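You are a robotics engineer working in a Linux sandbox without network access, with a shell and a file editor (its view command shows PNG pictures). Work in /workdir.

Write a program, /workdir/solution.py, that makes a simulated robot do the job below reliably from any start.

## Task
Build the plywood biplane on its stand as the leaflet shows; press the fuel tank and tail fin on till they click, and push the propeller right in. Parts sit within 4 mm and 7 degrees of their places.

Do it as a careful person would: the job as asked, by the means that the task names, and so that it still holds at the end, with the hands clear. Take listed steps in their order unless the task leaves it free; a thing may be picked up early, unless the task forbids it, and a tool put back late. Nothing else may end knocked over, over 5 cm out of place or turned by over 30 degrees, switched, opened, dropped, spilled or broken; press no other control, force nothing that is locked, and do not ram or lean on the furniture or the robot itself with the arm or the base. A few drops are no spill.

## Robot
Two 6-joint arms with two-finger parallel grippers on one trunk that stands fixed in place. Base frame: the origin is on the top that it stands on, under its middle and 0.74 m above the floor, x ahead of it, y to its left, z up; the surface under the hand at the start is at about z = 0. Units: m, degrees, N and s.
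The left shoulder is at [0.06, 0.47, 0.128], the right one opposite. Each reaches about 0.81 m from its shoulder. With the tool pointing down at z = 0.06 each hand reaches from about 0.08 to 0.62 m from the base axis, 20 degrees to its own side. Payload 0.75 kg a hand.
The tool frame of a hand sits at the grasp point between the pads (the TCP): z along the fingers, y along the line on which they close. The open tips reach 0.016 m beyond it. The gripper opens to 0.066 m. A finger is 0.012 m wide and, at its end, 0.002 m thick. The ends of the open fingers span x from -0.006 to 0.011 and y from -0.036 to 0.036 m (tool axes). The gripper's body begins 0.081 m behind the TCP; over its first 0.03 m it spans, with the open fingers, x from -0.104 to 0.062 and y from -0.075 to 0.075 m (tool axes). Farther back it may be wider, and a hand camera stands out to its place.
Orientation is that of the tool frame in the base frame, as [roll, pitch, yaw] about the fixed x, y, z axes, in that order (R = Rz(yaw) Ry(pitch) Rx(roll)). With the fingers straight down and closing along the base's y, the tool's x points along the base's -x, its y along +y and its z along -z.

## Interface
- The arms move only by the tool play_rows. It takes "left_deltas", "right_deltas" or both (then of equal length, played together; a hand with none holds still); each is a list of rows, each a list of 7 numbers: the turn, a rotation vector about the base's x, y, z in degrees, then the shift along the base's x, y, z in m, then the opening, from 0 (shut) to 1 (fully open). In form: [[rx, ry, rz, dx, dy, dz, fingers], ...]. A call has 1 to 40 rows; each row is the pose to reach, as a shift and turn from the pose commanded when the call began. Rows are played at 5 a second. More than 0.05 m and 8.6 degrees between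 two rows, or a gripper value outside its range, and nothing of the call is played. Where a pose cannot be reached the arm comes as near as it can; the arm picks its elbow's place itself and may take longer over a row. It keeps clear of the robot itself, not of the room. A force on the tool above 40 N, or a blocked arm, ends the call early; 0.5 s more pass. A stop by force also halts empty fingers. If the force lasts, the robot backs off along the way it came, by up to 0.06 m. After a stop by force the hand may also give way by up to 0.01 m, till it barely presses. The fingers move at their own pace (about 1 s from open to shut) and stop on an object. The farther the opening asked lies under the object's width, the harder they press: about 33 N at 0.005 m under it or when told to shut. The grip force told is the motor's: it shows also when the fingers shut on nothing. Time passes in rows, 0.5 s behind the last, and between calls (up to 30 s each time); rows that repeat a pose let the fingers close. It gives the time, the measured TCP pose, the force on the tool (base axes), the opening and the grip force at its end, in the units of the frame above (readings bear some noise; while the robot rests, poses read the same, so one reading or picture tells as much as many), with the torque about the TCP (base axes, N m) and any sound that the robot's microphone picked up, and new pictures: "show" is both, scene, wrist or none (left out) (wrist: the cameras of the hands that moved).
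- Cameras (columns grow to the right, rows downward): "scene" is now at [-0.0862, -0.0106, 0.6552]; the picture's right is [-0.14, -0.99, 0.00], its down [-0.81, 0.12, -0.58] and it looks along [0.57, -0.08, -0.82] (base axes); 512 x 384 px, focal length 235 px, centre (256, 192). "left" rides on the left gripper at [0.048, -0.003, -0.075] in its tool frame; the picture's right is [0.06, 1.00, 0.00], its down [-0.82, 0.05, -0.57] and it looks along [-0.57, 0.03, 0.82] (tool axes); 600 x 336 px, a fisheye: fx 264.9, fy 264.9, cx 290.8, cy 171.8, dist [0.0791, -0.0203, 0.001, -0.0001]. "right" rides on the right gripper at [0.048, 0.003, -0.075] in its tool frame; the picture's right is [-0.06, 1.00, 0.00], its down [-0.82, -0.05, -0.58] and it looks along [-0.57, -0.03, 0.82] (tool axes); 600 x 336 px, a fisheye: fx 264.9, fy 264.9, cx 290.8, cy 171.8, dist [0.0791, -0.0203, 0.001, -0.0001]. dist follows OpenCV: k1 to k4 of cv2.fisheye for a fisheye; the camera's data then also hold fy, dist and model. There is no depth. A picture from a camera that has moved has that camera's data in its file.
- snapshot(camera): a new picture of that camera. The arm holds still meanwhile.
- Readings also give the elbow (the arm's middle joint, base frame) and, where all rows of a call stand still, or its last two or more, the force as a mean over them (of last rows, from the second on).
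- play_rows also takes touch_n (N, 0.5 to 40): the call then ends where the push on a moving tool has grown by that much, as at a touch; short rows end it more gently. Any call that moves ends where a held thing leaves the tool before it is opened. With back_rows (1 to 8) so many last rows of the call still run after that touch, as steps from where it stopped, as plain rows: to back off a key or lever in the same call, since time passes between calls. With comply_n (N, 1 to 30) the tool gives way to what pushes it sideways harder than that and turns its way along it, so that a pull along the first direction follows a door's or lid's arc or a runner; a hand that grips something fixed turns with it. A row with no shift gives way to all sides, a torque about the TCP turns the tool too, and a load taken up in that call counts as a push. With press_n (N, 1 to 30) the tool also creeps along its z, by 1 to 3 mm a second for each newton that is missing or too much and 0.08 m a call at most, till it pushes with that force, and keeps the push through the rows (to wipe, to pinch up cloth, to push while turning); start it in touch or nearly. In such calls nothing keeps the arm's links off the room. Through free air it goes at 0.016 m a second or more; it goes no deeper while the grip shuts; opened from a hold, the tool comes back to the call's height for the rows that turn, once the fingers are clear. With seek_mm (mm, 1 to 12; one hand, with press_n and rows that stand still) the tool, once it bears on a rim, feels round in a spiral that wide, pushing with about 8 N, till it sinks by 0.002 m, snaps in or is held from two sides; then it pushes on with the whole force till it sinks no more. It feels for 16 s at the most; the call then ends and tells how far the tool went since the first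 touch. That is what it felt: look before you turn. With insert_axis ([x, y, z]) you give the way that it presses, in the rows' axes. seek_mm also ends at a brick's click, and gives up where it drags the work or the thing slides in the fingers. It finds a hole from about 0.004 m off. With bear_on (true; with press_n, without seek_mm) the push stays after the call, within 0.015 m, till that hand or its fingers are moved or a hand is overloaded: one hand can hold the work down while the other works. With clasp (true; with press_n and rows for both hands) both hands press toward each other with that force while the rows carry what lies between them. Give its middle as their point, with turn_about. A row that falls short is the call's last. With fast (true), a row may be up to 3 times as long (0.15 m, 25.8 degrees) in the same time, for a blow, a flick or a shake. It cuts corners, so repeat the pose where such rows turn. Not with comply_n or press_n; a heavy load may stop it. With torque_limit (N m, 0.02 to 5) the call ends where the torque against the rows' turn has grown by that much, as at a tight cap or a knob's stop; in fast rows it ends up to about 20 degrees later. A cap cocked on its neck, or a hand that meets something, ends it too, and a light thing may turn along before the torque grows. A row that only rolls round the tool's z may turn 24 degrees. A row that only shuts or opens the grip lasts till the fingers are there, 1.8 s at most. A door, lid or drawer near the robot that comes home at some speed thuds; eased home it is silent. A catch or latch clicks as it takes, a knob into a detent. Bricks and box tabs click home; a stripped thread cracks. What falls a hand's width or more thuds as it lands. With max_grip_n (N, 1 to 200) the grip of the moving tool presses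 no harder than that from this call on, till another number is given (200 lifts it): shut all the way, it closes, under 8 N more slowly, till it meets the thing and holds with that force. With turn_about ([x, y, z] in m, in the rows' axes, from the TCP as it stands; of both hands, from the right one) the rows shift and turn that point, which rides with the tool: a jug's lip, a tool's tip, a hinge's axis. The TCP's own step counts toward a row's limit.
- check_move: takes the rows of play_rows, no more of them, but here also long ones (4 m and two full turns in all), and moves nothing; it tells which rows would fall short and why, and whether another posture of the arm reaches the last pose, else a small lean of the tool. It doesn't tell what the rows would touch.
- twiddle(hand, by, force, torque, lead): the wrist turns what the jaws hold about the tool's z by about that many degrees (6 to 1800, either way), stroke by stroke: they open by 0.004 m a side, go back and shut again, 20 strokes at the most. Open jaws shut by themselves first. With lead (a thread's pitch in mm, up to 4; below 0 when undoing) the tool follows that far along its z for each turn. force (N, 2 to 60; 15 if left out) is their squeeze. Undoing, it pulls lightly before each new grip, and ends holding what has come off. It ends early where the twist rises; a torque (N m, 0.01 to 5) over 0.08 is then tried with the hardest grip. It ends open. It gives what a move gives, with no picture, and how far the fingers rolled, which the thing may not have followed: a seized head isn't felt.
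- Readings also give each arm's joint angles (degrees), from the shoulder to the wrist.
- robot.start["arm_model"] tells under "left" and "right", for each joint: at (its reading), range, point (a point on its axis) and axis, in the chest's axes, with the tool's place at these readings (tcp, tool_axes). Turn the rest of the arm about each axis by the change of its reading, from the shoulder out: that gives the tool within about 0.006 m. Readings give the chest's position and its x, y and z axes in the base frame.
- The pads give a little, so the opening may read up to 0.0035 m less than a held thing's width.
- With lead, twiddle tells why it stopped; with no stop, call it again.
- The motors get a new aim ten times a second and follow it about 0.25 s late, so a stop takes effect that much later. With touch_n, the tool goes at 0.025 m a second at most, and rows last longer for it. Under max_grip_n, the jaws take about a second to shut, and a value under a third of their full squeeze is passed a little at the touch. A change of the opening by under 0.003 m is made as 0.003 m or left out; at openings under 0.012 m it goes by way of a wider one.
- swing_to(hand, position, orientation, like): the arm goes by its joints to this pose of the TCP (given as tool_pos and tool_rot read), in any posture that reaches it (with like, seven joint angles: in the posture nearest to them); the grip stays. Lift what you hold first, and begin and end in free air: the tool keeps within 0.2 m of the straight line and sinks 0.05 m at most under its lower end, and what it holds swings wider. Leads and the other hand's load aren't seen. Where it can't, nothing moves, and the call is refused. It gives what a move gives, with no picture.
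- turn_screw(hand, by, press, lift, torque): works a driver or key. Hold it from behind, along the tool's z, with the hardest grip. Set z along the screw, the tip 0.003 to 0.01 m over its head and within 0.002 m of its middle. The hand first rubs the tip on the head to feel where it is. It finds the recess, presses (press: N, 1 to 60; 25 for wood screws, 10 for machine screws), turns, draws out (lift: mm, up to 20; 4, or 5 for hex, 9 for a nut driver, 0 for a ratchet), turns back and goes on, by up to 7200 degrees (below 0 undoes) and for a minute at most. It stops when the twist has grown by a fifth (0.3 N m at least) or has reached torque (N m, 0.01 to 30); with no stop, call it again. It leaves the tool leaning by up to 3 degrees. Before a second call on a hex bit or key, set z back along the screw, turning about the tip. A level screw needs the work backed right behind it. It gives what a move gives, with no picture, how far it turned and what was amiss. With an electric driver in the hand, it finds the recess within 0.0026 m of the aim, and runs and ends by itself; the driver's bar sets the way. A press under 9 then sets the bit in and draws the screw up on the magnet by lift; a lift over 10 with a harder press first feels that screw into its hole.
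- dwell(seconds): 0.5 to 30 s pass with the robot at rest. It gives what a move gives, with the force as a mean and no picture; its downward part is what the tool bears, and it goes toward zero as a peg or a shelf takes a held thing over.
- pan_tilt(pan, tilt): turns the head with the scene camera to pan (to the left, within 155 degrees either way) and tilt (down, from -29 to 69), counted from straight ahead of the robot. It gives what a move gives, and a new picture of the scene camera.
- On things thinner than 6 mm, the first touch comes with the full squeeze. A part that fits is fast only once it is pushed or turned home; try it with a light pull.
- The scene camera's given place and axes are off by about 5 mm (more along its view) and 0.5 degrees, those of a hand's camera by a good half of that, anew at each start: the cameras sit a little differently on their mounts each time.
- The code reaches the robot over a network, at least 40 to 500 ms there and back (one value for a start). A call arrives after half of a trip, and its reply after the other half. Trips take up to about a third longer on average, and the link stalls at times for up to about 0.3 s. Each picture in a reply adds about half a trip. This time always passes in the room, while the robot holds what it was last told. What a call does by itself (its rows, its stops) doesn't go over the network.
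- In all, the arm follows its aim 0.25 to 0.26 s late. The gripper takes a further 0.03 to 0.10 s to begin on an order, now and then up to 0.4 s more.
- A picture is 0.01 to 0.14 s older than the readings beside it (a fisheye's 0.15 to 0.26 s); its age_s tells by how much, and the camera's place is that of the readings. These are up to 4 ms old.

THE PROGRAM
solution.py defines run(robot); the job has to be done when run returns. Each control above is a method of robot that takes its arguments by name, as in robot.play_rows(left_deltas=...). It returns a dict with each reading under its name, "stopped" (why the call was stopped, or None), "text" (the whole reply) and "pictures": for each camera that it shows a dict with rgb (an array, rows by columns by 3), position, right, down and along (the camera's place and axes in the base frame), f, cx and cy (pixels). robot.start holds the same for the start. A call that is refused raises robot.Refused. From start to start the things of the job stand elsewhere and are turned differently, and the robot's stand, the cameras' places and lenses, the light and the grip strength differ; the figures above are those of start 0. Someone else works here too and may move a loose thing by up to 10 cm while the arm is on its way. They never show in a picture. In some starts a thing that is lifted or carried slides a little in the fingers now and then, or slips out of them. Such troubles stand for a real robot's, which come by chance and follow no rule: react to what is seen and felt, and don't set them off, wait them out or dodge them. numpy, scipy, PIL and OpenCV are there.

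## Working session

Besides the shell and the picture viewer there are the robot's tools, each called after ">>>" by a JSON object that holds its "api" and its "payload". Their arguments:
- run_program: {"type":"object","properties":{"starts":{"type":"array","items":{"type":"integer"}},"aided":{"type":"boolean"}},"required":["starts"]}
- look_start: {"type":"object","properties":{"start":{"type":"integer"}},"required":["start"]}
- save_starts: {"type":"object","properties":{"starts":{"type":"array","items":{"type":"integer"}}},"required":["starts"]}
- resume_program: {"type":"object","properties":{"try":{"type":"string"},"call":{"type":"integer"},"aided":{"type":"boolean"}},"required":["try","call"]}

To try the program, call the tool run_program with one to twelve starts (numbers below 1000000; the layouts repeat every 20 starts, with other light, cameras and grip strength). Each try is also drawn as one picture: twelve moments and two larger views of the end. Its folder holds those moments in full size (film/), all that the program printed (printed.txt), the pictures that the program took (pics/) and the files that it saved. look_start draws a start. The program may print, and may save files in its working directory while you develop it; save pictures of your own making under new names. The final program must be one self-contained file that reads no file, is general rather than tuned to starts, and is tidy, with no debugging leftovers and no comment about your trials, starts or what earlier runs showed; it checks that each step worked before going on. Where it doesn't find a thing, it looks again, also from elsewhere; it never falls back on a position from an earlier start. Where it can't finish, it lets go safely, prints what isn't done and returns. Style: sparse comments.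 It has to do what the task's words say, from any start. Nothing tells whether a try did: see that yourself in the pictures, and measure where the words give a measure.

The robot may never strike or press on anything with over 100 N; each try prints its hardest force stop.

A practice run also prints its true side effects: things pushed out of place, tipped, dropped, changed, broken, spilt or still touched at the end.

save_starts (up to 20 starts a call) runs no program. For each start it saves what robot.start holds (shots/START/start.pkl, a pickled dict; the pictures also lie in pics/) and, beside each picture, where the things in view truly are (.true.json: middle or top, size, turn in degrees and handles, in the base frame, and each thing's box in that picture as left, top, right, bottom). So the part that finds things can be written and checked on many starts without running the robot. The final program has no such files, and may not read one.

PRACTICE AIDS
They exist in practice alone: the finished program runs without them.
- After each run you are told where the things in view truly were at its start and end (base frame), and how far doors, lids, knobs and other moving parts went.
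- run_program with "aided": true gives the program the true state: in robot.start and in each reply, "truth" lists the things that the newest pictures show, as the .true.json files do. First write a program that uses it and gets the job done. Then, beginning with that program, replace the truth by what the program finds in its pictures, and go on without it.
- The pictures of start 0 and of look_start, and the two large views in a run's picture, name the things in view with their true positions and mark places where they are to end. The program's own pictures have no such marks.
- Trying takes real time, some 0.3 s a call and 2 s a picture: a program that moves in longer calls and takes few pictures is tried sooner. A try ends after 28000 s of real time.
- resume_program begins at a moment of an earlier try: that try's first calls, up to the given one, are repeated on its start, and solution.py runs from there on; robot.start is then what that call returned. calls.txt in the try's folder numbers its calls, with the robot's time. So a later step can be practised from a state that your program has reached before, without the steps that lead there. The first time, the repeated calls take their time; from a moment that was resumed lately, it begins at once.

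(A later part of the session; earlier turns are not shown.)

```bash
cd /workdir; cat src/a_kin.py src/b_geo.py
```

```text
"""Builds the plywood biplane on its stand.

The edges of known shapes are fitted to the pictures; one filter holds the poses of all things and the
errors of the arms. Grips, hand-overs and paths are planned on that model.
"""
import functools
import itertools

import cv2
import numpy as np
from scipy.spatial import ConvexHull
from scipy.spatial.transform import Rotation

MM, DEG = 1e-3, np.pi / 180
X, Y, Z = np.eye(3)
norm = np.linalg.norm


class Trouble(Exception):
    pass


# ---------------------------------------------------------------- poses and arm kinematics

def rx(a):
    c, s = np.cos(a), np.sin(a)
    return np.array([[1, 0, 0], [0, c, -s], [0, s, c]])


def ry(a):
    c, s = np.cos(a), np.sin(a)
    return np.array([[c, 0, s], [0, 1, 0], [-s, 0, c]])


def rz(a):
    c, s = np.cos(a), np.sin(a)
    return np.array([[c, -s, 0], [s, c, 0], [0, 0, 1]])


def turn(w):
    return Rotation.from_rotvec(w).as_matrix()


def rotvec(R):
    return Rotation.from_matrix(R).as_rotvec()


def skew(v):
    return np.array([[0, -v[2], v[1]], [v[2], 0, -v[0]], [-v[1], v[0], 0]])


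def unit(v):
    return v / (norm(v) + 1e-12)


def pose(R=None, p=(0, 0, 0)):
    T = np.eye(4)
    T[:3, 3] = p
    if R is not None:
        T[:3, :3] = R
    return T


def inv(T):
    return pose(T[:3, :3].T, -T[:3, 3] @ T[:3, :3])


def apply(T, p):
    return p @ T[:3, :3].T + T[:3, 3]


def shifted(T, d):
    return pose(T[:3, :3], T[:3, 3] + d)


def nudged(T, x):
    return pose(turn(x[3:]) @ T[:3, :3], T[:3, 3] + x[:3])


def between(A, B):
    """The shift and turn that lead from A to B."""
    return np.r_[B[:3, 3] - A[:3, 3], rotvec(B[:3, :3] @ A[:3, :3].T)]


def about(p):
    """Takes a small shift and turn about p to the same motion about the origin."""
    A = np.eye(6)
    A[:3, 3:] = skew(p)
    return A


def spread(shift, angle):
    """A covariance from standard deviations in mm and degrees."""
    return np.diag(np.r_[np.ones(3) * shift * MM, np.ones(3) * angle * DEG] ** 2)


SHOULDER = {'left': np.array([.06, .47, .128]), 'right': np.array([.06, -.47, .128])}
UPPER_ARM, FOREARM, WRIST_TO_TCP = np.array([.05955, 0, .3]), .3, .1998
LOWEST, HIGHEST = np.array([-130, -75, 21, -165, 10, -165]) * DEG, np.array([130, 66, 160, 165, 120, 165]) * DEG
DOWN = np.diag([-1., 1, -1])


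def chain(side, q):
    """The tool's pose, and a point on each joint's axis with its direction."""
    s = SHOULDER[side]
    R0 = rz(q[0])
    elbow = s + R0 @ ry(q[1]) @ UPPER_ARM
    R2 = R0 @ ry(q[1] + q[2])
    wrist = elbow + R2[:, 2] * FOREARM
    R4 = R2 @ rz(q[3]) @ ry(q[4])
    T = pose(R4 @ rz(q[5]), wrist + R4[:, 2] * WRIST_TO_TCP)
    return T, np.array([s, s, elbow, wrist, wrist, wrist]), np.array([Z, R0[:, 1], R0[:, 1], R2[:, 2], R4[:, 1], R4[:, 2]])


def fk(side, q):
    return chain(side, q)[0]


def ik(side, T):
    """Joint angles for a pose; beyond its reach the arm is stretched."""
    d = T[:3, 3] - T[:3, 2] * WRIST_TO_TCP - SHOULDER[side]
    upper, offset = norm(UPPER_ARM), np.arctan2(UPPER_ARM[0], UPPER_ARM[2])
    bend = np.arccos(min(max((d @ d - upper ** 2 - FOREARM ** 2) / (2 * upper * FOREARM), -1), 1))
    q0 = np.arctan2(d[1], d[0])
    q1 = np.arctan2(np.hypot(d[0], d[1]), d[2]) - np.arctan2(FOREARM * np.sin(bend), upper + FOREARM * np.cos(bend)) - offset
    M = (rz(q0) @ ry(q1 + bend + offset)).T @ T[:3, :3]
    return np.array([q0, q1, bend + offset, np.arctan2(M[1, 2], M[0, 2]),
                     np.arctan2(np.hypot(M[0, 2], M[1, 2]), M[2, 2]), np.arctan2(M[2, 1], -M[2, 0])])


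def gravity_torques(side, q):
    T, points, axes = chain(side, q)
    masses = [(1, .9, points[1] * .25 + points[2] * .75), (2, .7, points[2] * .4 + points[3] * .6),
              (5, .8, points[3] + T[:3, 2] * .09 - T[:3, 0] * .01)]
    return sum((np.cross(c - points, -9.81 * m * Z) * axes).sum(1) * (np.arange(6) <= j) for j, m, c in masses)
from a_kin import *
# ---------------------------------------------------------------- shapes

# name: colour when lit from above beside the mat's, and the range of its shades
COLOURS = {'mat': ((109, 135, 112), .45, 1.35), 'edge': ((128, 86, 56), .3, 1.6), 'ply': ((208, 182, 138), .33, 1.5),
           'grey': ((165, 157, 150), .5, 1.45), 'green': ((112, 175, 104), .35, 1.4), 'yellow': ((212, 159, 48), .55, 1.5),
           'red': ((159, 53, 42), .4, 1.5), 'white': ((232, 224, 212), .42, 1.5), 'blue': ((74, 118, 172), .25, 1.5),
           'dark': ((66, 61, 58), .15, 1.6), 'brass': ((150, 112, 45), .3, 1.8)}
MATERIALS = list(COLOURS)
MAT, DARK = MATERIALS.index('mat'), MATERIALS.index('dark')


class Prism:
    """An outline with holes (in mm), drawn out along an axis. Quiet ones only hide and block."""

    def __init__(self, axis, lo, hi, rings, cap, side='edge', quiet=False):
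        self.order = {'x': [1, 2, 0], 'y': [0, 2, 1], 'z': [0, 1, 2]}[axis]
        self.back, self.quiet, self.rings = np.argsort(self.order), quiet, []
        for k, ring in enumerate(rings):
            p = np.array(ring, float) * MM
            area = np.sum(p[:, 0] * np.roll(p[:, 1], -1) - p[:, 1] * np.roll(p[:, 0], -1))
            self.rings.append(p if (area > 0) == (k == 0) else p[::-1])
        self.a = np.vstack(self.rings)
        self.e = np.vstack([np.roll(p, -1, 0) - p for p in self.rings])
        self.n = np.c_[self.e[:, ::-1] * [1, -1] / norm(self.e, axis=1)[:, None], np.zeros(len(self.e))]
        self.span = np.array([[*self.a.min(0), lo * MM], [*self.a.max(0), hi * MM]])
        self.box = self.span[:, self.back]
        self.normals = np.vstack([self.n, -Z, Z])[:, self.back]
        self.materials = np.array([MATERIALS.index(m) for m in [side] * len(self.n) + [cap] * 2])

    def inside(self, p):
        y = p[:, 1:2] - self.a[:, 1]
        crossed = (y >= 0) != (y >= self.e[:, 1])
        return (crossed & (p[:, :1] < self.a[:, 0] + y * self.e[:, 0] / (self.e[:, 1] + 1e-15))).sum(1) % 2 == 1

    def hit(self, o, d):
        """Distance and face for rays from o along d."""
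        o, d = o[self.order], d[:, self.order] + 1e-12
        near, far = np.sort((self.span[:, 2:] - o[2]) / d[:, 2], axis=0)
        w = self.a - o[:2]
        facing = d[:, :1] * self.e[:, 1] - d[:, 1:2] * self.e[:, 0] + 1e-18
        t = (w[:, 0] * self.e[:, 1] - w[:, 1] * self.e[:, 0]) / facing
        u = (w[:, 0] * d[:, 1:2] - w[:, 1] * d[:, :1]) / facing
        t[(facing > 0) | (u < 0) | (u > 1) | (t < np.maximum(near, 0)[:, None]) | (t > far[:, None])] = np.inf
        cap = (near > 0) & self.inside(o[:2] + d[:, :2] * near[:, None])
        return np.where(cap, near, t.min(1)), np.where(cap, len(self.n) + (d[:, 2] < 0), t.argmin(1))

    def distance(self, p):
        p = p[:, self.order]
        w = p[:, None, :2] - self.a
        u = np.clip((w * self.e).sum(2) / (self.e ** 2).sum(1), 0, 1)
        flat = np.sqrt(((w - u[..., None] * self.e) ** 2).sum(2).min(1)) * np.where(self.inside(p), -1, 1)
        along = np.maximum(self.span[0, 2] - p[:, 2], p[:, 2] - self.span[1, 2])
        return np.hypot(np.maximum(flat, 0), np.maximum(along, 0)) + np.minimum(np.maximum(flat, along), 0)

    def edges(self):
        """Rows of start, end and the normals of the two faces that meet there."""
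        rows, k, (lo, hi) = [], 0, self.span[:, 2]
        for ring in self.rings:
            n = self.n[k:k + len(ring)]
            k += len(ring)
            for i, (p, q) in enumerate(zip(ring, np.roll(ring, -1, 0))):
                rows += [[[*p, lo], [*q, lo], n[i], -Z], [[*p, hi], [*q, hi], n[i], Z], [[*p, lo], [*p, hi], n[i], n[i - 1]]]
        return np.array(rows)[:, :, self.back]


class Hull:
    """The convex body round some points (in mm)."""

    def __init__(self, points, material, quiet=True):
        self.hull, self.quiet = ConvexHull(np.array(points, float) * MM), quiet
        planes = np.unique(self.hull.equations.round(7), axis=0)
        self.normals, self.offsets = planes[:, :3], planes[:, 3]
        self.materials = np.full(len(planes), MATERIALS.index(material))
        self.box = np.array([self.hull.min_bound, self.hull.max_bound])

    def hit(self, o, d):
        facing = d @ self.normals.T + 1e-15
        t = -(self.normals @ o + self.offsets) / facing
        enter, leave = np.where(facing < 0, t, -np.inf), np.where(facing > 0, t, np.inf).min(1)
        near = enter.max(1)
        return np.where((near > 0) & (near < leave), near, np.inf), enter.argmax(1)

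    def distance(self, p):
        return (p @ self.normals.T + self.offsets).max(1)

    def edges(self):
        h, n = self.hull, self.hull.equations[:, :3]
        return np.array([[*h.points[np.delete(h.simplices[i], k)], n[i], n[j]]
                         for i, row in enumerate(h.neighbors) for k, j in enumerate(row) if i < j and n[i] @ n[j] < .9999])


def along_edges(lines, step):
    length = norm(lines[:, 1] - lines[:, 0], axis=1)
    count = np.maximum(np.round(length / step), 1).astype(int)
    which = np.repeat(np.arange(len(count)), count)
    u = np.concatenate([(np.arange(c) + .5) / c for c in count])[:, None]
    return which, lines[which, 0] * (1 - u) + lines[which, 1] * u, (length / count)[which]


class Shape:
    def __init__(self, *pieces, step=4 * MM):
        self.pieces = pieces
        self.boxes = np.array([p.box for p in pieces])
        self.lo, self.hi = self.boxes[:, 0].min(0), self.boxes[:, 1].max(0)
        self.mid, self.radius = (self.lo + self.hi) / 2, norm(self.hi - self.lo) / 2
        self.materials, self.area = np.unique(np.concatenate([p.materials for p in pieces])), np.prod(np.sort(self.hi - self.lo)[1:])
        lines = np.vstack([p.edges() for p in pieces])
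        self.corners = np.unique(lines[:, :2].reshape(-1, 3), axis=0)
        self.skin = np.vstack([self.corners, along_edges(lines[norm(lines[:, 1] - lines[:, 0], axis=1) > step * 1.2], step)[1]])
        shown = np.concatenate([np.full(len(p.edges()), not p.quiet) for p in pieces])
        self.lines = lines[shown] if shown.any() else lines[:1]
        self.line, self.p, self.gap = along_edges(self.lines, 1.2 * MM)
        a, b, self.n1, self.n2 = self.lines[self.line].transpose(1, 0, 2)
        self.t = (b - a) / norm(b - a, axis=1)[:, None]
        self.crease = (self.n1 * self.n2).sum(1) < .75

    def nearest(self, p, limit):
        """The least distance of the points, if it is under the limit."""
        p = p[((p > self.lo - limit) & (p < self.hi + limit)).all(1)]
        for piece in self.pieces if len(p) else ():
            near = p[((p > piece.box[0] - max(limit, 0)) & (p < piece.box[1] + max(limit, 0))).all(1)]
            if len(near):
                limit = min(limit, piece.distance(near).min())
        return limit


def gap(first, second, limit):
    """The least distance between two lists of (shape, pose), if it is under the limit."""
    for a, A in first:
        centre = apply(A, a.mid)
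        for b, B in second:
            local = (centre - B[:3, 3]) @ B[:3, :3]
            if norm(np.maximum(np.maximum(b.lo - local, local - b.hi), 0)) < a.radius + limit:
                M = inv(B) @ A
                limit = a.nearest(apply(inv(M), b.skin), b.nearest(apply(M, a.skin), limit))
    return limit


def cast(bodies, o, d, floor=True):
    """First hits of rays on (shape, pose) pairs or the table: distance, body, face, material, normal."""
    t = np.where((d[:, 2] < -1e-3) & floor, -o[2] / np.minimum(d[:, 2], -1e-3), 9.)
    body, face, material = np.full(len(d), -1), np.zeros(len(d), int), np.full(len(d), MAT)
    normal = np.tile(Z, (len(d), 1))
    for i, (shape, T) in enumerate(bodies):
        c = apply(T, shape.mid) - o
        some = np.flatnonzero(c @ c - np.maximum(d @ c, 0) ** 2 < shape.radius ** 2)
        if not len(some):
            continue
        start, way = (o - T[:3, 3]) @ T[:3, :3], d[some] @ T[:3, :3]
        over = np.ascontiguousarray(1 / (way.T + 1e-12))
        for j, piece in enumerate(shape.pieces):
            t0, t1 = (piece.box - start)[..., None] * over
            k = np.flatnonzero(np.maximum(np.minimum(t0, t1).max(0), 0) < np.minimum(np.maximum(t0, t1).min(0), t[some]) + 1e-9)
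            if len(k):
                far, f = piece.hit(start, way[k])
                first = far < t[some[k]]
                k, f = some[k[first]], f[first]
                t[k], body[k], face[k] = far[first], i, (i + 1) * 10000 + j * 100 + f
                material[k], normal[k] = piece.materials[f], piece.normals[f] @ T[:3, :3].T
    return t, body, face, material, normal
```

```bash
cd /workdir; cat src/c_parts.py src/d_world.py
```

```text
from b_geo import *
# ---------------------------------------------------------------- the kit (mm; x along the span, y to the tail, z up)

def rect(w, h, x=0, y=0):
    return [(x - w / 2, y - h / 2), (x + w / 2, y - h / 2), (x + w / 2, y + h / 2), (x - w / 2, y + h / 2)]


def rounded(w, h, r, y=0, steps=3):
    return [(sx * (w / 2 - r) + r * np.cos(a), y + sy * (h / 2 - r) + r * np.sin(a))
            for k, (sx, sy) in enumerate([(1, 1), (-1, 1), (-1, -1), (1, -1)]) for a in (k + np.arange(steps + 1) / steps) * np.pi / 2]


def disc(r, steps, y):
    return [(r * np.cos(a), y + r * np.sin(a)) for a in np.arange(steps) * 2 * np.pi / steps]


def mirrored(half):
    return half + [(-x, y) for x, y in half[::-1] if x]


def tab(a, b, top):
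    return [(a, top - 1.25), (a + 1.25, top), (b - 1.25, top), (b, top - 1.25)]


def block(x, y, z, material='dark'):
    return Hull([(a, b, c) for a in x for b in y for c in z], material)


def wing(span, chord, corner, colour):
    slots = [rect(SLOT, 20), rect(SLOT, 26, 78), rect(SLOT, 26, -78)]
    return Shape(Prism('z', 0, 6, [rounded(span, chord, corner), *slots], colour))


def finger(sign):
    blade = [(x, sign * y, z) for x, y, z in [(-.9, 0, 16), (8.9, 0, 16), (8.9, 2, 16), (-.9, 2, 16),
                                              (-19.6, 5.2, -37), (20.8, 5.2, -37), (20.8, 20.4, -37), (-19.6, 20.4, -37)]]
    knuckle = [(x, sign * y, z) for x, z in [(-19, -37), (22, -37), (29, -43), (30, -52), (25, -60), (22, -82), (-22, -82), (-26, -58)] for y in (5.5, 24)]
    shape = Shape(Hull(blade, 'dark', quiet=False), Hull(knuckle, 'dark'))
    shape.crease[:] = False
    return shape


SLOT = 6.1
BLADE = [(0, 0), (5, 1.35), (8.3, 4), (22, 2), (38, 5), (42, 10), (38, 15), (22, 18), (8.3, 16), (5, 18.65), (0, 20)]
SHAPES = {
    'stand': Shape(Prism('z', 1.8, 20, [rounded(124, 184, 14), rect(24.2, SLOT, 0, -26)], 'green'),
                   Prism('x', -6, 6, [[(60, 20), (82, 20), (77, 82), (65, 82)]], 'green')),
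    'wing board': Shape(Prism('z', 0, 16, [rounded(260, 200, 6)], 'grey')),
    'fuselage board': Shape(Prism('z', 0, 16, [rounded(250, 190, 6)], 'grey'),
                            Prism('x', 76, 90, [[(-40, 16), (-20, 16), (-20, 50), (-26, 50), (-26, 40), (-34, 40), (-34, 50), (-40, 50)]], 'ply', quiet=True),
                            block((93, 105), (-36, -24), (16, 33), 'ply'), block((-54, -34), (49, 55), (16, 29), 'ply'),
                            block((45, 61), (44, 60), (16, 33), 'ply')),
    'leaflet': Shape(Prism('x', -210, 210, [[(-96, 0), (96, 0), (70, 265), (60, 265)]], 'white', 'white'), step=15 * MM),
    'undercarriage': Shape(
        Prism('y', -3, 3, [mirrored([(12, 0), (12, 12), (17, 12), (17, 23), (38, 23), (38, 33), (13.4, 46)]), [(-15.4, 31), (15.4, 31), (0, 40.3)]], 'ply'),
        Prism('z', 46, 52, [rounded(30, 36, 3.2, steps=2)], 'ply'),
        Prism('x', -3, 3, [[(-10, 52), *tab(-10, 10, 71), (10, 52)]], 'ply'),
        *[Prism('x', x, x + 6, [disc(15, 20, 28)], 'dark', 'dark') for x in (38, -44)],
        *[Prism('x', x, x + 2, [disc(5, 8, 28)], 'red', quiet=True) for x in (44, -46)]),
    'lower wing': wing(204, 42, 17, 'yellow'),
    'upper wing': wing(240, 48, 20.5, 'red'),
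    'fuselage': Shape(
        Prism('x', -9.25, 9.25, [[(-83.5, 28.7), (-72.8, 34.7), (-2.9, 34.7), (1.1, 25.7), (17.1, 25.7), (21.1, 32.7), (49.2, 25.7), (83.2, 25.7),
                                  (83.2, 16), (58, 16), (1.5, 0), (-61.5, 0), (-74.8, 2), (-83.5, 9.8)]], 'red'),
        Prism('x', -3, 3, [[(-50.5, 34.7), (-45, 51.9), (-38.9, 51.9), *tab(-38.9, -18.9, 70), (-18.9, 51.9), (-12.8, 51.9), (-7.2, 34.7)]], 'ply'),
        Prism('x', -3, 3, [[(60.1, 25.7), *tab(60.1, 76.1, 43.7), (76.1, 25.7)]], 'ply')),
    'strut': Shape(Prism('x', -3, 3, [mirrored([(11.8, 0), (13, 1.2), (13, 6), (18, 6), (18, 16.5), (6, 32), (18, 47.5), (18, 58), (13, 58), (13, 62.8), (11.8, 64)]),
                                      [(-10, 51.8), (10, 51.8), (0, 37)], [(-10, 12.2), (10, 12.2), (0, 27)]], 'ply')),
    'tailplane': Shape(Prism('z', 0, 6, [mirrored([(9.2, -17), (40, -1), (44, 7), (40, 17)]), rect(SLOT, 16)], 'yellow')),
    'tank': Shape(Prism('z', 0, 12.8, [rounded(20, 36, 6.5), rect(SLOT, 20)], 'blue', 'blue')),
    'fin': Shape(Prism('z', 0, 12.9, [rounded(16, 28, 3, -1.2, 2), rect(SLOT, 16, 0, -1.2)], 'white', 'white'),
                 Prism('x', -3, 3, [[(-13.9, 12.9), (1.9, 41), (10.9, 42.8), (15.8, 35.8), (12.7, 12.9)]], 'white', 'white')),
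    'propeller': Shape(Prism('y', -11.5, -5.5, [mirrored(BLADE)], 'edge'), Prism('y', -5.5, 17, [disc(3, 12, 10)], 'brass', 'brass'),
                       Hull([(x, y, z) for r, y in ((8, -11.5), (7, -14), (3, -17.5)) for x, z in disc(r, 10, 10)], 'red')),
}
FINGERS = finger(1), finger(-1)
PALM = Shape(block((-26, 26), (-76, 76), (-112, -81)), block((-30, 30), (-30, 30), (-200, -112)),
             block((-105, -26), (-26, 26), (-135, -72)), block((26, 63), (-14, 14), (-95, -76)), step=8 * MM)
from c_parts import *
# ---------------------------------------------------------------- pictures

def tones(rgb):
    v = np.log(rgb + 8.)
    return np.stack([v[..., 0] - v[..., 1], v[..., 2] - v[..., 1], v.mean(-1)], -1)


LEVELS = tones(np.stack(np.meshgrid(*[((np.arange(40) + .5) / 2.5) ** 2] * 3, indexing='ij'), -1).reshape(-1, 3)).astype(np.float32)


def colour_table(mat):
    """How unlike each colour is to each material, in a light that gives the mat this colour."""
    table = []
    for colour, darkest, brightest in COLOURS.values():
        shades = np.outer(np.geomspace(darkest, brightest, 9), np.array(colour) * mat / COLOURS['mat'][0])
        glare = np.maximum(shades.max(1, keepdims=True) - 230, 0) * .45 + shades.mean(1, keepdims=True) * .1
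        cost = np.inf
        for t in tones(np.minimum(np.vstack([shades, shades + glare]), 255)).astype(np.float32):
            chroma = .045 + .085 * np.hypot(t[0], t[1]) + 2 * np.exp(-t[2])
            cost = np.minimum(cost, (LEVELS - t) ** 2 @ np.float32([chroma ** -2, chroma ** -2, .16 ** -2]))
        table.append(cost / 2)
    return np.array(table).T


class Picture:
    def __init__(self, data, camera):
        self.camera, self.lens = camera, data.get('dist')
        self.f, self.c = data['f'], np.array([data['cx'], data['cy']]) - .5
        self.image = cv2.GaussianBlur(np.asarray(data['rgb'], np.float32), (0, 0), .7)
        self.size = np.array(self.image.shape[1::-1])
        some = self.image[::3, ::3].reshape(-1, 3)
        tone, centre = tones(some), tones(camera.mat)
        for width in (.15, .09, .07):
            mat = (norm(tone[:, :2] - centre[:2], axis=1) < width) & (tone[:, 0] < -.08) & (tone[:, 2] > 4)
            centre = np.median(tone[mat], 0) if mat.any() else centre
        mat = np.percentile(some[mat], 60, axis=0) if mat.sum() > 800 else camera.mat
        if camera.table is None or abs(np.log(mat / camera.mat)).max() > .12:
            camera.mat, camera.table = mat, colour_table(mat)
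        self.table = camera.table

    def bend(self, a):
        return a * np.polyval([*self.lens[::-1], 1], a * a)

    def project(self, p):
        if self.lens is None:
            return p[..., :2] / np.maximum(p[..., 2:], 1e-3) * self.f + self.c
        r = np.hypot(p[..., 0], p[..., 1]) + 1e-12
        return p[..., :2] * (self.f * self.bend(np.minimum(np.arctan2(r, p[..., 2]), 1.7)) / r)[..., None] + self.c

    def rays(self, uv):
        v = (uv - self.c) / self.f
        r, angles = norm(v, axis=-1) + 1e-12, np.linspace(0, 1.7, 400)
        a = np.arctan(r) if self.lens is None else np.interp(r, self.bend(angles), angles)
        return np.concatenate([v * (np.sin(a) / r)[..., None], np.cos(a)[..., None]], -1)

    def within(self, uv, rim=4):
        inside = ((uv > rim) & (uv < self.size - 1 - rim)).all(-1)
        return inside if self.lens is None else inside & (norm(uv - self.c, axis=-1) < 285)

    def sample(self, uv):
        flat = uv.reshape(len(uv), -1, 2).astype(np.float32)
        return cv2.remap(self.image, flat[..., 0], flat[..., 1], cv2.INTER_LINEAR, borderMode=cv2.BORDER_REPLICATE).reshape(*uv.shape[:-1], 3)

    @staticmethod
    def index(rgb):
        return (np.sqrt(rgb) * 2.5).astype(int) @ [1600, 40, 1]


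class Outline:
    """Points on the edges of a thing that the camera should see, and the edges that the picture has near them."""

    def __init__(self, picture, view, own, others, centre, spacing=4.):
        bodies, eye, rows = own + others, view[:3, 3], []
        for i, (s, T) in enumerate(own):
            v = (eye - T[:3, 3]) @ T[:3, :3] - s.p
            first, second = (v * s.n1).sum(1) > 0, (v * s.n2).sum(1) > 0
            k = np.flatnonzero((first != second) | (first & s.crease))
            M = inv(view) @ T
            p = apply(M, s.p[k])
            uv, depth = picture.project(p), norm(p, axis=1)
            t = (picture.project(p + 1e-4 * s.t[k] @ M[:3, :3].T) - uv) * 1e4
            scale = norm(t, axis=1) + 1e-9
            run = np.floor(np.cumsum(scale * s.gap[k]) / spacing)
            m = picture.within(uv) & (p[:, 2] > .005) & (np.diff(run, prepend=0) > 0) & (scale * depth > .25 * picture.f)
            rows.append((p[m], uv[m], (t / scale[:, None])[m], depth[m], s.line[k[m]] + 1000 * i))
        p, uv, t, depth, line = (np.concatenate(c) for c in zip(*rows))
        n = t[:, ::-1] * [1, -1]
        probes = picture.rays(uv[:, None] + n[:, None] * np.array([-2.6, -.15, .15, 2.6])[:, None]).reshape(-1, 3)
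        far, body, face, material, normal = (a.reshape(len(p), 4, *a.shape[1:]) for a in cast(bodies, eye, probes @ view[:3, :3].T))
        mine = (body >= 0) & (body < len(own))

        def alike(a, b):
            return (material[:, a] == material[:, b]) & ((normal[:, a] * normal[:, b]).sum(1) > .75)

        m = (far[:, 1:3].min(1) > depth - .8 * MM) & mine[:, 1:3].any(1) & ~alike(1, 2) & ~alike(0, 3)
        m &= ~((material == DARK) & ~mine & (far < depth[:, None])).any(1)
        self.picture, self.count = picture, m.sum()
        self.uv, self.n, self.t, self.depth, self.line = uv[m], n[m], t[m], depth[m], line[m]
        self.material, self.up, self.mine = material[m][:, ::3], normal[m][:, ::3, 2], mine[m][:, ::3]
        self.clean = (alike(0, 1) & alike(2, 3))[m]
        self.plain = (self.material[:, 0] != self.material[:, 1]) | (abs(self.up[:, 0] - self.up[:, 1]) > .5)
        slope = np.stack([((picture.project(p[m] + 1e-5 * a) - self.uv) * self.n).sum(1) * 1e5 for a in view[:3, :3]], 1)
        self.slope = np.c_[slope, np.cross(apply(view, p[m]) - centre, slope)]

    def search(self, reach):
        s = np.arange(-reach - 2.5, reach + 2.6, .5)
        uv = self.uv[:, None, None] + self.n[:, None, None] * s[:, None, None] + self.t[:, None, None] * np.array([-1.2, 0, 1.2])[:, None]
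        rgb = self.picture.sample(uv).mean(2)
        step = rgb[:, 6:-2] - rgb[:, 2:-6]
        size = norm(step, axis=2)
        contrast = size / np.sqrt(rgb[:, 4:-4].mean(2) + 20)
        index, floor = Picture.index(rgb), np.where(self.mine, .1, .4)
        worth = contrast ** 2 / (contrast ** 2 + 1.)
        for side, cut in enumerate((slice(0, -8), slice(8, None))):
            unlike = self.picture.table[index[:, cut], self.material[:, side, None]]
            worth = worth * (floor[:, side, None] + (1 - floor[:, side, None]) / (1 + (unlike / 4) ** 2))
        light = np.log(np.array([np.mean(c[0]) for c in COLOURS.values()])[self.material] * (.55 + .45 * np.maximum(self.up, 0))) @ [-1, 1]
        worth = np.where(step.sum(2) * light[:, None] < -.4 * abs(step.sum(2)), worth * .3, worth)
        a, b, c = size[:, :-2], size[:, 1:-1], size[:, 2:]
        worth = np.where((b >= a) & (b > c), worth[:, 1:-1], 0)
        place = s[5:-5] + .25 * np.clip((a - c) / np.minimum(a - 2 * b + c, -1e-6), -1, 1)
        best = np.argsort(-worth, axis=1)[:, :2 + int(reach / 6)]
        self.worth, self.place = np.take_along_axis(worth, best, 1), np.take_along_axis(place, best, 1)
        crowd = np.bincount(self.line)[self.line]
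        self.weight = np.where(self.clean, 1, .2) / (.3 ** 2 + crowd * (.15 ** 2 + (.07 * MM * self.picture.f / self.depth) ** 2))
        self.vote = np.where(self.clean, 1, .4) * np.where(self.plain, 1, .3)

    def pull(self, motions, radius):
        """For each trial motion and point: how well it finds an edge, and where."""
        w = self.worth * np.exp(-.5 * ((self.place - (motions @ self.slope.T)[..., None]) / radius) ** 2)
        return w.sum(-1), (w * self.place).sum(-1) / (w.sum(-1) + 1e-9)

    def equations(self, motions, radius):
        found, place = self.pull(motions, radius)
        w = found / (found + .15) * (self.weight if radius < 1.5 else self.vote * min(1, 60 / self.count) / radius ** 2)
        weighted = w[:, None] * self.slope.T
        return weighted @ self.slope, (weighted @ place[..., None])[..., 0]

    def support(self, motions, radius=1.):
        found = self.pull(motions, radius)[0]
        return np.minimum(found / .5, 1) @ self.vote / self.vote.sum()


class Fit:
    """The pose near the expected one at which a thing's edges lie best on the picture's."""

    def __init__(self, picture, own, others, centre, cov):
        view, stiff = picture.camera.pose(), np.linalg.inv(cov)
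        noise = np.random.default_rng(0).normal(size=(150, 6)) @ np.linalg.cholesky(cov).T
        self.motion, self.support, self.score, self.count, self.information = np.zeros(6), 0, 0, 0, np.zeros((6, 6))
        for narrowing in (1, .3, .08, .02):
            M = nudged(pose(p=centre), self.motion) @ pose(p=-centre)
            edges = Outline(picture, view, [(s, M @ T) for s, T in own], others, centre + self.motion[:3])
            if edges.count < 12:
                self.support = self.score = self.count = 0
                return
            sigma = narrowing * np.sqrt(((edges.slope @ cov) * edges.slope).sum(1).mean())
            edges.search(np.clip(round(3 * sigma), 3, 45))
            trials = np.vstack([np.zeros(6), noise[:int(min(150, 6 * sigma ** 2))] * narrowing * 1.2])
            for radius in [*np.geomspace(max(sigma / 2.5, 1.6), 1.6, 2 + int(min(sigma / 2, 4))), 1.1, .9]:
                H, b = edges.equations(trials, radius)
                trials = np.linalg.solve(H + stiff, (b - stiff @ self.motion)[..., None])[..., 0]
                total = trials + self.motion
                score = edges.support(trials, radius) - .15 / min(edges.count, 60) * ((total @ stiff) * total).sum(1)
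                keep = np.argsort(-score)[:max(4, len(trials) // 2)]
                trials, H, score = trials[keep], H[keep], score[keep]
            self.motion, self.information, self.count = self.motion + trials[0], H[0], edges.count
            self.support, self.score = edges.support(trials[:1])[0], score[0]
            if abs(edges.slope @ trials[0]).max() < 2.5:
                return


# ---------------------------------------------------------------- what is known of the room

class Thing:
    """Something with an uncertain pose on its parent."""

    def __init__(self, world, name, T, cov, parent=None):
        self.world, self.name, self.T, self.parent = world, name, T, parent
        self.shape, self.at = SHAPES.get(name), world.add(self, cov)
        self.doubt, self.fit, self.seen, self.found = None, None, False, True

    def pose(self):
        return self.T if self.parent is None else self.parent.pose() @ self.T

    def centre(self):
        return apply(self.pose(), self.shape.mid)

    def bodies(self):
        return [(self.shape, self.pose())] if self.shape and self.found else []

    def marks(self, camera):
        """The bodies whose edges this camera is to follow."""
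        return self.bodies() if self.name != 'leaflet' else []

    def frame(self):
        return about(self.pose()[:3, 3]) @ np.kron(np.eye(2), np.eye(3) if self.parent is None else self.parent.pose()[:3, :3])

    def jacobian(self):
        J = np.zeros((6, len(self.world.cov))) if self.parent is None else self.parent.jacobian()
        J[:, self.at] += self.frame()
        return J

    def correct(self, x):
        self.T = nudged(self.T, x)

    def loosen(self, cov, frame=None):
        """Adds uncertainty that is given in the axes of a frame and about its origin."""
        frame = self.pose() if frame is None else frame
        A = np.linalg.solve(self.frame(), about(frame[:3, 3]) @ np.kron(np.eye(2), frame[:3, :3]))
        self.world.cov[self.at, self.at] += A @ cov @ A.T

    def reset(self, T, cov, parent=None):
        self.T, self.parent, P = T, parent, self.world.cov
        P[self.at], P[:, self.at] = 0, 0
        P[self.at, self.at] = cov

    def attach(self, parent):
        T, J, F = self.pose(), self.jacobian(), np.eye(len(self.world.cov))
        self.T, self.parent = T if parent is None else inv(parent.pose()) @ T, parent
        F[self.at] = np.linalg.solve(self.frame(), J if parent is None else J - parent.jacobian())
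        self.world.cov = F @ self.world.cov @ F.T


class Camera(Thing):
    mat, table = np.array(COLOURS['mat'][0], float), None

    @staticmethod
    def stated(data):
        U, _, V = np.linalg.svd(np.array([data['right'], data['down'], data['along']], float).T)
        return pose(U @ V, data['position'])


class World:
    def __init__(self):
        self.things, self.cov = [], np.zeros((0, 0))

    def add(self, thing, cov):
        n = len(self.cov)
        self.cov = np.pad(self.cov, (0, len(cov)))
        self.cov[n:, n:] = cov
        self.things.append(thing)
        return slice(n, n + len(cov))

    def bodies(self, *without):
        return [b for t in self.things if t not in without for b in t.bodies()]

    def correct(self, x):
        for thing in self.things:
            thing.correct(x[thing.at])

    def relation(self, thing, other, point):
        """How the errors move one thing against another, about a point."""
        return about(-point) @ (thing.jacobian() - other.jacobian())

    def constrain(self, G, error, cov):
        gain = self.cov @ G.T @ np.linalg.inv(G @ self.cov @ G.T + cov)
        self.correct(gain @ error)
        self.cov = self.cov - gain @ G @ self.cov

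    def observe(self, picture, focus=()):
        """Fits the things in view one by one, the surest first, and then all together."""
        camera, queue, seen = picture.camera, [], []
        for thing in self.things:
            thing.fit, thing.seen = None, False
            own = thing.marks(camera)
            if own:
                p = np.vstack([apply(inv(camera.pose()) @ T, s.skin[::3]) for s, T in own])
                uv = picture.project(p)
                uv = uv[picture.within(uv, -15) & (p[:, 2] > 0)]
                extent = np.ptp(uv, axis=0).mean() if len(uv) > 4 else 0
                if extent > (8 if thing in focus else 28):
                    queue.append((thing is not camera.parent, thing in focus and thing.shape.radius < .08, -extent, len(queue), thing))
        before, moved = self.cov.copy(), np.zeros(len(self.cov))

        def parts(thing):
            own = thing.marks(camera)
            centre = np.mean([apply(T, s.mid) for s, T in own], 0)
            return own, self.bodies(thing), centre, self.relation(thing, camera, centre)

        for *_, thing in sorted(queue):
            own, others, centre, G = parts(thing)
            S = G @ self.cov @ G.T + spread(.03, .02)
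            fit = Fit(picture, own, others, centre, S)
            if thing in focus and thing.doubt is not None:
                calm = self.cov.copy()
                thing.loosen(*thing.doubt())
                wider = G @ self.cov @ G.T + spread(.03, .02)
                second = Fit(picture, own, others, centre, wider)
                if second.score > max(fit.score + .05, .5) and second.count > .6 * fit.count:
                    fit, S, before = second, wider, before + self.cov - calm
                else:
                    self.cov = calm
            thing.fit, thing.seen = fit, fit.support > (.45 if thing in focus else .55)
            if thing.seen:
                gain = self.cov @ G.T @ np.linalg.inv(S)
                self.correct(gain @ fit.motion)
                moved += gain @ fit.motion
                self.cov = self.cov - gain @ (S - np.linalg.inv(np.linalg.inv(S) + fit.information / 3)) @ gain.T
                seen.append(thing)
        rows = []
        for thing in seen:
            own, others, centre, G = parts(thing)
            edges = Outline(picture, camera.pose(), own, others, centre, 3.)
            if edges.count > 10:
                edges.search(3)
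                rows.append((edges, G))
        x, gain = np.zeros(len(before)), np.eye(len(before))
        for radius in (1.2, 1., .8, .8):
            H, b = np.zeros_like(before), np.zeros_like(x)
            for edges, G in rows:
                Hk, bk = edges.equations((G @ x)[None], radius)
                H, b = H + G.T @ Hk[0] @ G, b + G.T @ bk[0]
            gain = np.linalg.inv(np.eye(len(x)) + before @ H)
            x = gain @ (before @ b - moved)
        self.correct(x)
        self.cov = (gain @ before + before @ gain.T) / 2
```

```bash
cd /workdir; cat src/e_arm.py src/f_rig.py
```

```text
from d_world import *
# ---------------------------------------------------------------- arms

OFFSET = np.array([.8, .5, .5, 1.2, 1., 4.]) * DEG
YIELD = np.array([.001, .06, .08, .4, .4, .001]) * DEG
PLAY = np.array([.08, .07, .1, .2, .2, .3]) * DEG


class Arm(Thing):
    """An arm, with what its joints are off by: always, under their load, and just now."""

    def __init__(self, world, side, reply):
        self.side, self.error, self.q, self.held, self.looks = side, np.zeros(18), None, None, 0
        super().__init__(world, side, None, np.diag(np.r_[OFFSET, YIELD, PLAY] ** 2))
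        self.read(reply)
        self.camera = Camera(world, 'camera', inv(self.tool) @ Camera.stated(reply['pictures'][side]), spread(2.5, .35), self)

    def read(self, reply):
        self.tool = pose(Rotation.from_euler('xyz', reply[self.side + '_tool_rot'], degrees=True).as_matrix(), reply[self.side + '_tool_pos'])
        self.width, self.force = reply[self.side + '_width'], np.array(reply[self.side + '_contact_force'])
        q, P = ik(self.side, self.tool), self.world.cov
        if self.q is not None:
            keep, k = np.exp(-abs(q - self.q) / (4 * DEG) - norm(q - self.q) / (30 * DEG)), np.arange(12, 18) + self.at.start
            self.error[12:] *= keep
            P[k] *= keep[:, None]
            P[:, k] *= keep
            P[k, k] += (1 - keep ** 2) * PLAY ** 2
        self.q, self.load = q, gravity_torques(self.side, q)
        self.correct(0)

    def correct(self, x):
        self.error += x
        self.bias = self.error[:6] + self.error[6:12] * self.load + self.error[12:]
        self.T, self.points, self.axes = chain(self.side, self.q + self.bias)

    def jacobian(self):
        J, joints = np.zeros((6, len(self.world.cov))), np.c_[np.cross(self.points, self.axes), self.axes].T
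        J[:, self.at] = np.c_[joints, joints * self.load, joints]
        return J

    def bodies(self):
        return hand(self.T, self.width)

    def marks(self, camera):
        return self.bodies()[:2] if camera is self.camera and self.looks < 3 and self.width > .06 else []


def hand(T, width):
    return [(FINGERS[0], shifted(T, T[:3, 1] * width / 2)), (FINGERS[1], shifted(T, -T[:3, 1] * width / 2)), (PALM, T)]
from e_arm import *
# ---------------------------------------------------------------- moving

WIDEST = .066
SAG = np.array([0, -.145, -.15, 0, 0, 0]) * DEG
FRICTION = np.array([.3, .6, .5, .25, .25, .35]) * DEG
STIFFNESS = np.array([43, 170, 170, 40, 30, 11])
SIGNS = np.array(np.meshgrid(1, *[[1, -1]] * 5)).reshape(6, -1).T
PAD = np.array([4, 0, 12]) * MM
PARKED = np.array([28, -8, 97, 0, 91, 28]) * DEG
POLE = Shape(Hull([(x - .4 * z * .3, y, z) for x, y in disc(52, 8, 0) for z in (0, 600)], 'grey'), step=30 * MM)
FOOT = Shape(Prism('z', 0, 22, [disc(108, 8, 0)], 'dark', 'dark', True), Prism('z', 0, 190, [disc(72, 8, 0)], 'dark', 'dark', True), step=30 * MM)
FEET = [(FOOT, pose(p=s * [1, 1, 0])) for s in SHOULDER.values()]
FIXTURES = FEET + [(POLE, pose())]


def limbs(side, q):
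    """Centres of balls, 45 mm in radius, along the arm."""
    T, points, _ = chain(side, q)
    u = np.linspace(0, 1, 7)[:, None]
    return np.vstack([points[1] + (points[2] - points[1]) * u[3:], points[2] + (points[3] - points[2]) * u[1:], points[3] + T[:3, 2] * .05])


def reachable(q, slack=0.):
    return bool((q > LOWEST - slack).all() and (q < HIGHEST + slack).all())


class Rig:
    def __init__(self, robot):
        self.robot, self.world, self.wall = robot, World(), .545
        self.arms = [Arm(self.world, side, robot.start) for side in ('left', 'right')]
        self.stated = Camera.stated(robot.start['pictures']['scene'])
        self.head = Camera(self.world, 'head', self.stated, spread(5, .5))
        for arm in self.arms:
            arm.command, arm.opening, arm.trim = None, arm.width, np.zeros(6)

    def other(self, arm):
        return self.arms[arm is self.arms[0]]

    def call(self, control, **arguments):
        reply = getattr(self.robot, control)(**arguments)
        for arm in self.arms:
            if arm.side + '_tool_pos' in reply:
                arm.read(reply)
        return reply

    def look(self, arm, *focus):
        picture = Picture(self.call('snapshot', camera=arm.side)['pictures'][arm.side], arm.camera)
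        self.world.observe(picture, focus)
        arm.looks += arm.seen
        return picture

    def look_round(self, pan, tilt):
        data = self.call('pan_tilt', pan=pan, tilt=tilt)['pictures']['scene']
        self.head.T, self.stated = Camera.stated(data) @ inv(self.stated) @ self.head.T, Camera.stated(data)
        self.head.loosen(spread(1.5, .2))
        picture = Picture(data, self.head)
        self.world.observe(picture)
        return picture

    def aim(self, arm, q):
        """The joint angles to command so that the arm truly comes to rest at q."""
        load = gravity_torques(arm.side, q)
        return q - arm.error[:6] - arm.error[6:12] * load - arm.error[12:] + SAG * load + arm.trim

    def anchor(self, arm):
        """Gives the arm a known command where it stands."""
        T = fk(arm.side, self.aim(arm, arm.q + arm.bias))
        self.call('swing_to', hand=arm.side, position=T[:3, 3].tolist(),
                  orientation=Rotation.from_matrix(T[:3, :3]).as_euler('xyz', degrees=True).tolist())
        arm.command = T

    def play(self, arm, poses, **options):
        """Commands these poses in turn. Returns the last reply; its 'stopped' tells why it ended early."""
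        rows, last = [], arm.command
        for T in poses:
            d = between(last, T)
            n = int(max(norm(d[:3]) / .048, norm(d[3:]) / (8.3 * DEG))) + 1
            rows += [nudged(last, d * (k + 1) / n) for k in range(n)]
            last = T
        for k in range(0, len(rows), 40):
            deltas = [[*(d[3:] / DEG), *d[:3], arm.opening / WIDEST] for d in (between(arm.command, T) for T in rows[k:k + 40])]
            reply = self.call('play_rows', **{arm.side + '_deltas': np.array(deltas).tolist()}, show='none', **options)
            arm.command = rows[k:k + 40][-1]
            if reply['stopped']:
                arm.command = arm.tool
                break
            if any('out of reach' in key for key in reply):
                self.anchor(arm)
                reply['stopped'] = 'out of reach'
                break
        return reply

    def fingers(self, arm, opening):
        arm.opening = min(opening, WIDEST)
        if arm.command is None:
            self.anchor(arm)
        for _ in range(3 * (abs(arm.width - arm.opening) > 1.5 * MM)):
            width = arm.width
            self.play(arm, [arm.command] * 3)
            if abs(arm.width - arm.opening) < 1.5 * MM or abs(arm.width - width) < .3 * MM:
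                break

    def commands(self, arm, poses, point=PAD, pushes=None, tail=6):
        """Commands that lead the tool through true poses, with a point of it pushing with the given forces.

        Moving joints are led by their friction, and the others are shaken by as much so that they don't stick.
        """
        last, rows, n = arm.q + arm.bias, [], len(poses) + tail
        for k in range(n):
            i = min(k, len(poses) - 1)
            q = ik(arm.side, poses[i])
            T, points, axes = chain(arm.side, q)
            J = np.cross(axes, apply(T, point) - points)
            if k == 0:
                signs = SIGNS[norm((SIGNS * FRICTION) @ J, axis=1).argmin()]
            moving, last = np.clip((q - last) / (.5 * FRICTION), -1, 1), q
            shake = 1.2 * signs * (-1) ** (k // 2) * min(1, (n - 1 - k) / max(tail / 2, 1))
            strain = 0 if pushes is None else J @ pushes[i] / STIFFNESS
            rows.append(fk(arm.side, self.aim(arm, q) + strain + FRICTION * (.7 * moving + (1 - abs(moving)) * shake)))
        return rows

    def follow(self, arm, poses, point=PAD, pushes=None, tail=6):
        reply = self.play(arm, self.commands(arm, poses, point, pushes, tail))
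        if reply['stopped']:
            raise Trouble('the %s arm was stopped: %s' % (arm.side, reply['stopped']))

    def glide(self, arm, T, speed=.025, tail=2):
        start, d = arm.pose(), between(arm.pose(), T)
        n = int(max(norm(d[:3]), norm(d[3:]) * .1) / speed * 5) + 1
        self.follow(arm, [nudged(start, d * (k + 1) / n) for k in range(n)], tail=tail)

    def settle(self, arm, T, tolerance, point=PAD, tries=3):
        """Comes to rest with a point of the tool within the tolerance, if it can."""
        for _ in range(tries):
            self.glide(arm, T, tail=10)
            arm.trim = np.clip(arm.trim + .2 * (ik(arm.side, T) - arm.q - arm.bias), -.4 * DEG, .4 * DEG)
            if norm(apply(arm.pose(), point) - apply(T, point)) < tolerance:
                break

    def room(self, arm, q, obstacles, limit, width=None, load=None, partner=None):
        """The least gap, up to the limit, between an arm with its load and all else."""
        T, balls = fk(arm.side, q), limbs(arm.side, q)
        own = hand(T, arm.width if width is None else width) + ([(load[0], T @ load[1])] if load else [])
        corners = np.vstack([apply(B, s.corners) for s, B in own])
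        limit = min(limit, corners[:, 2].min(), balls[:, 2].min() - .045, 4 * (self.wall - max(corners[:, 1].max(), balls[:, 1].max() + .045)))
        if partner is not None:
            far = limbs(self.other(arm).side, partner)
            limit = min(limit, norm(balls[:, None] - far, axis=2).min() - .09, norm(corners[:, None] - far, axis=2).min() - .045)
        for shape, B in obstacles:
            if shape.hi[2] > .1 or shape is PALM:
                limit = min(limit, shape.nearest(apply(inv(B), balls), limit + .045) - .045)
        return gap(own, obstacles + FIXTURES, limit)

    def route(self, arm, goal):
        """Joint angles from here to the goal that keep clear of everything."""
        other = self.other(arm)
        obstacles, load = self.world.bodies(arm, arm.held), arm.held and (arm.held.shape, arm.held.T)
        start = arm.q + arm.bias

        def room(q, limit):
            return self.room(arm, q, obstacles, limit, load=load, partner=other.q)

        def steps(a, b):
            d = between(fk(arm.side, a), fk(arm.side, b))
            n = int(max(norm(d[:3]) / .02, abs(b - a).max() / (4 * DEG))) + 1
            return [a + (b - a) * (k + 1) / n for k in range(n)]

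        ends = [(fk(arm.side, q), room(q, .02)) for q in (start, goal)]

        def free(path, margin):
            for k in np.random.default_rng(0).permutation(len(path)):
                T = fk(arm.side, path[k])
                need = min(margin, *(g - 2 * MM + 6 * margin * max(norm(between(E, T) * [1, 1, 1, .1, .1, .1]) - .025, 0) for E, g in ends))
                if room(path[k], need + MM) < need:
                    return False
            return True

        def away(q, up, back):
            moved = ik(arm.side, shifted(fk(arm.side, q) @ pose(p=-back * Z), up * Z))
            return moved if reachable(moved) and abs(moved - q).max() < 50 * DEG else q - np.array([0, 2.2, -.7, 0, 0, 0]) * (up + back)

        rng = np.random.default_rng(1)
        steps_off = [(0, 0), (.03, 0), (0, .04), (.07, 0), (.04, .06), (.12, 0), (.08, .1), (.19, 0)]
        plans = [[away(start, *a), away(goal, *b)] for a, b in sorted(((a, b) for a in steps_off for b in steps_off), key=np.sum)]
        for _ in range(80):
            via = np.clip((start + goal) / 2 + rng.normal(size=6) * [.3, .3, .4, .3, .4, .7] - [0, .3, 0, 0, 0, 0], LOWEST, HIGHEST)
            plans.append([away(start, *rng.uniform(0, .08, 2)), via, away(goal, *rng.uniform(0, .08, 2))])
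        for margin in (.025, .012, .004):
            for vias in plans:
                nodes = [start, *vias, goal]
                path = [q for a, b in zip(nodes, nodes[1:]) for q in steps(a, b)]
                if all(reachable(q, 8 * DEG) for q in vias) and free(path, margin):
                    return path
        raise Trouble('no free way for the %s arm' % arm.side)

    def travel(self, arm, T):
        if arm.command is None:
            self.anchor(arm)
        path = self.route(arm, ik(arm.side, T))
        rows = path[:3] + path[3:-4:2] + path[3:][-4:] + path[-1:] * 2
        stopped = self.play(arm, [fk(arm.side, self.aim(arm, q)) for q in rows])['stopped']
        if stopped:
            raise Trouble('the %s arm was stopped: %s' % (arm.side, stopped))

    def park(self, arm):
        q = PARKED * (1 if arm.side == 'right' else [-1, 1, 1, 1, 1, -1])
        if abs(arm.q + arm.bias - q).max() > 6 * DEG:
            self.travel(arm, fk(arm.side, q))
```

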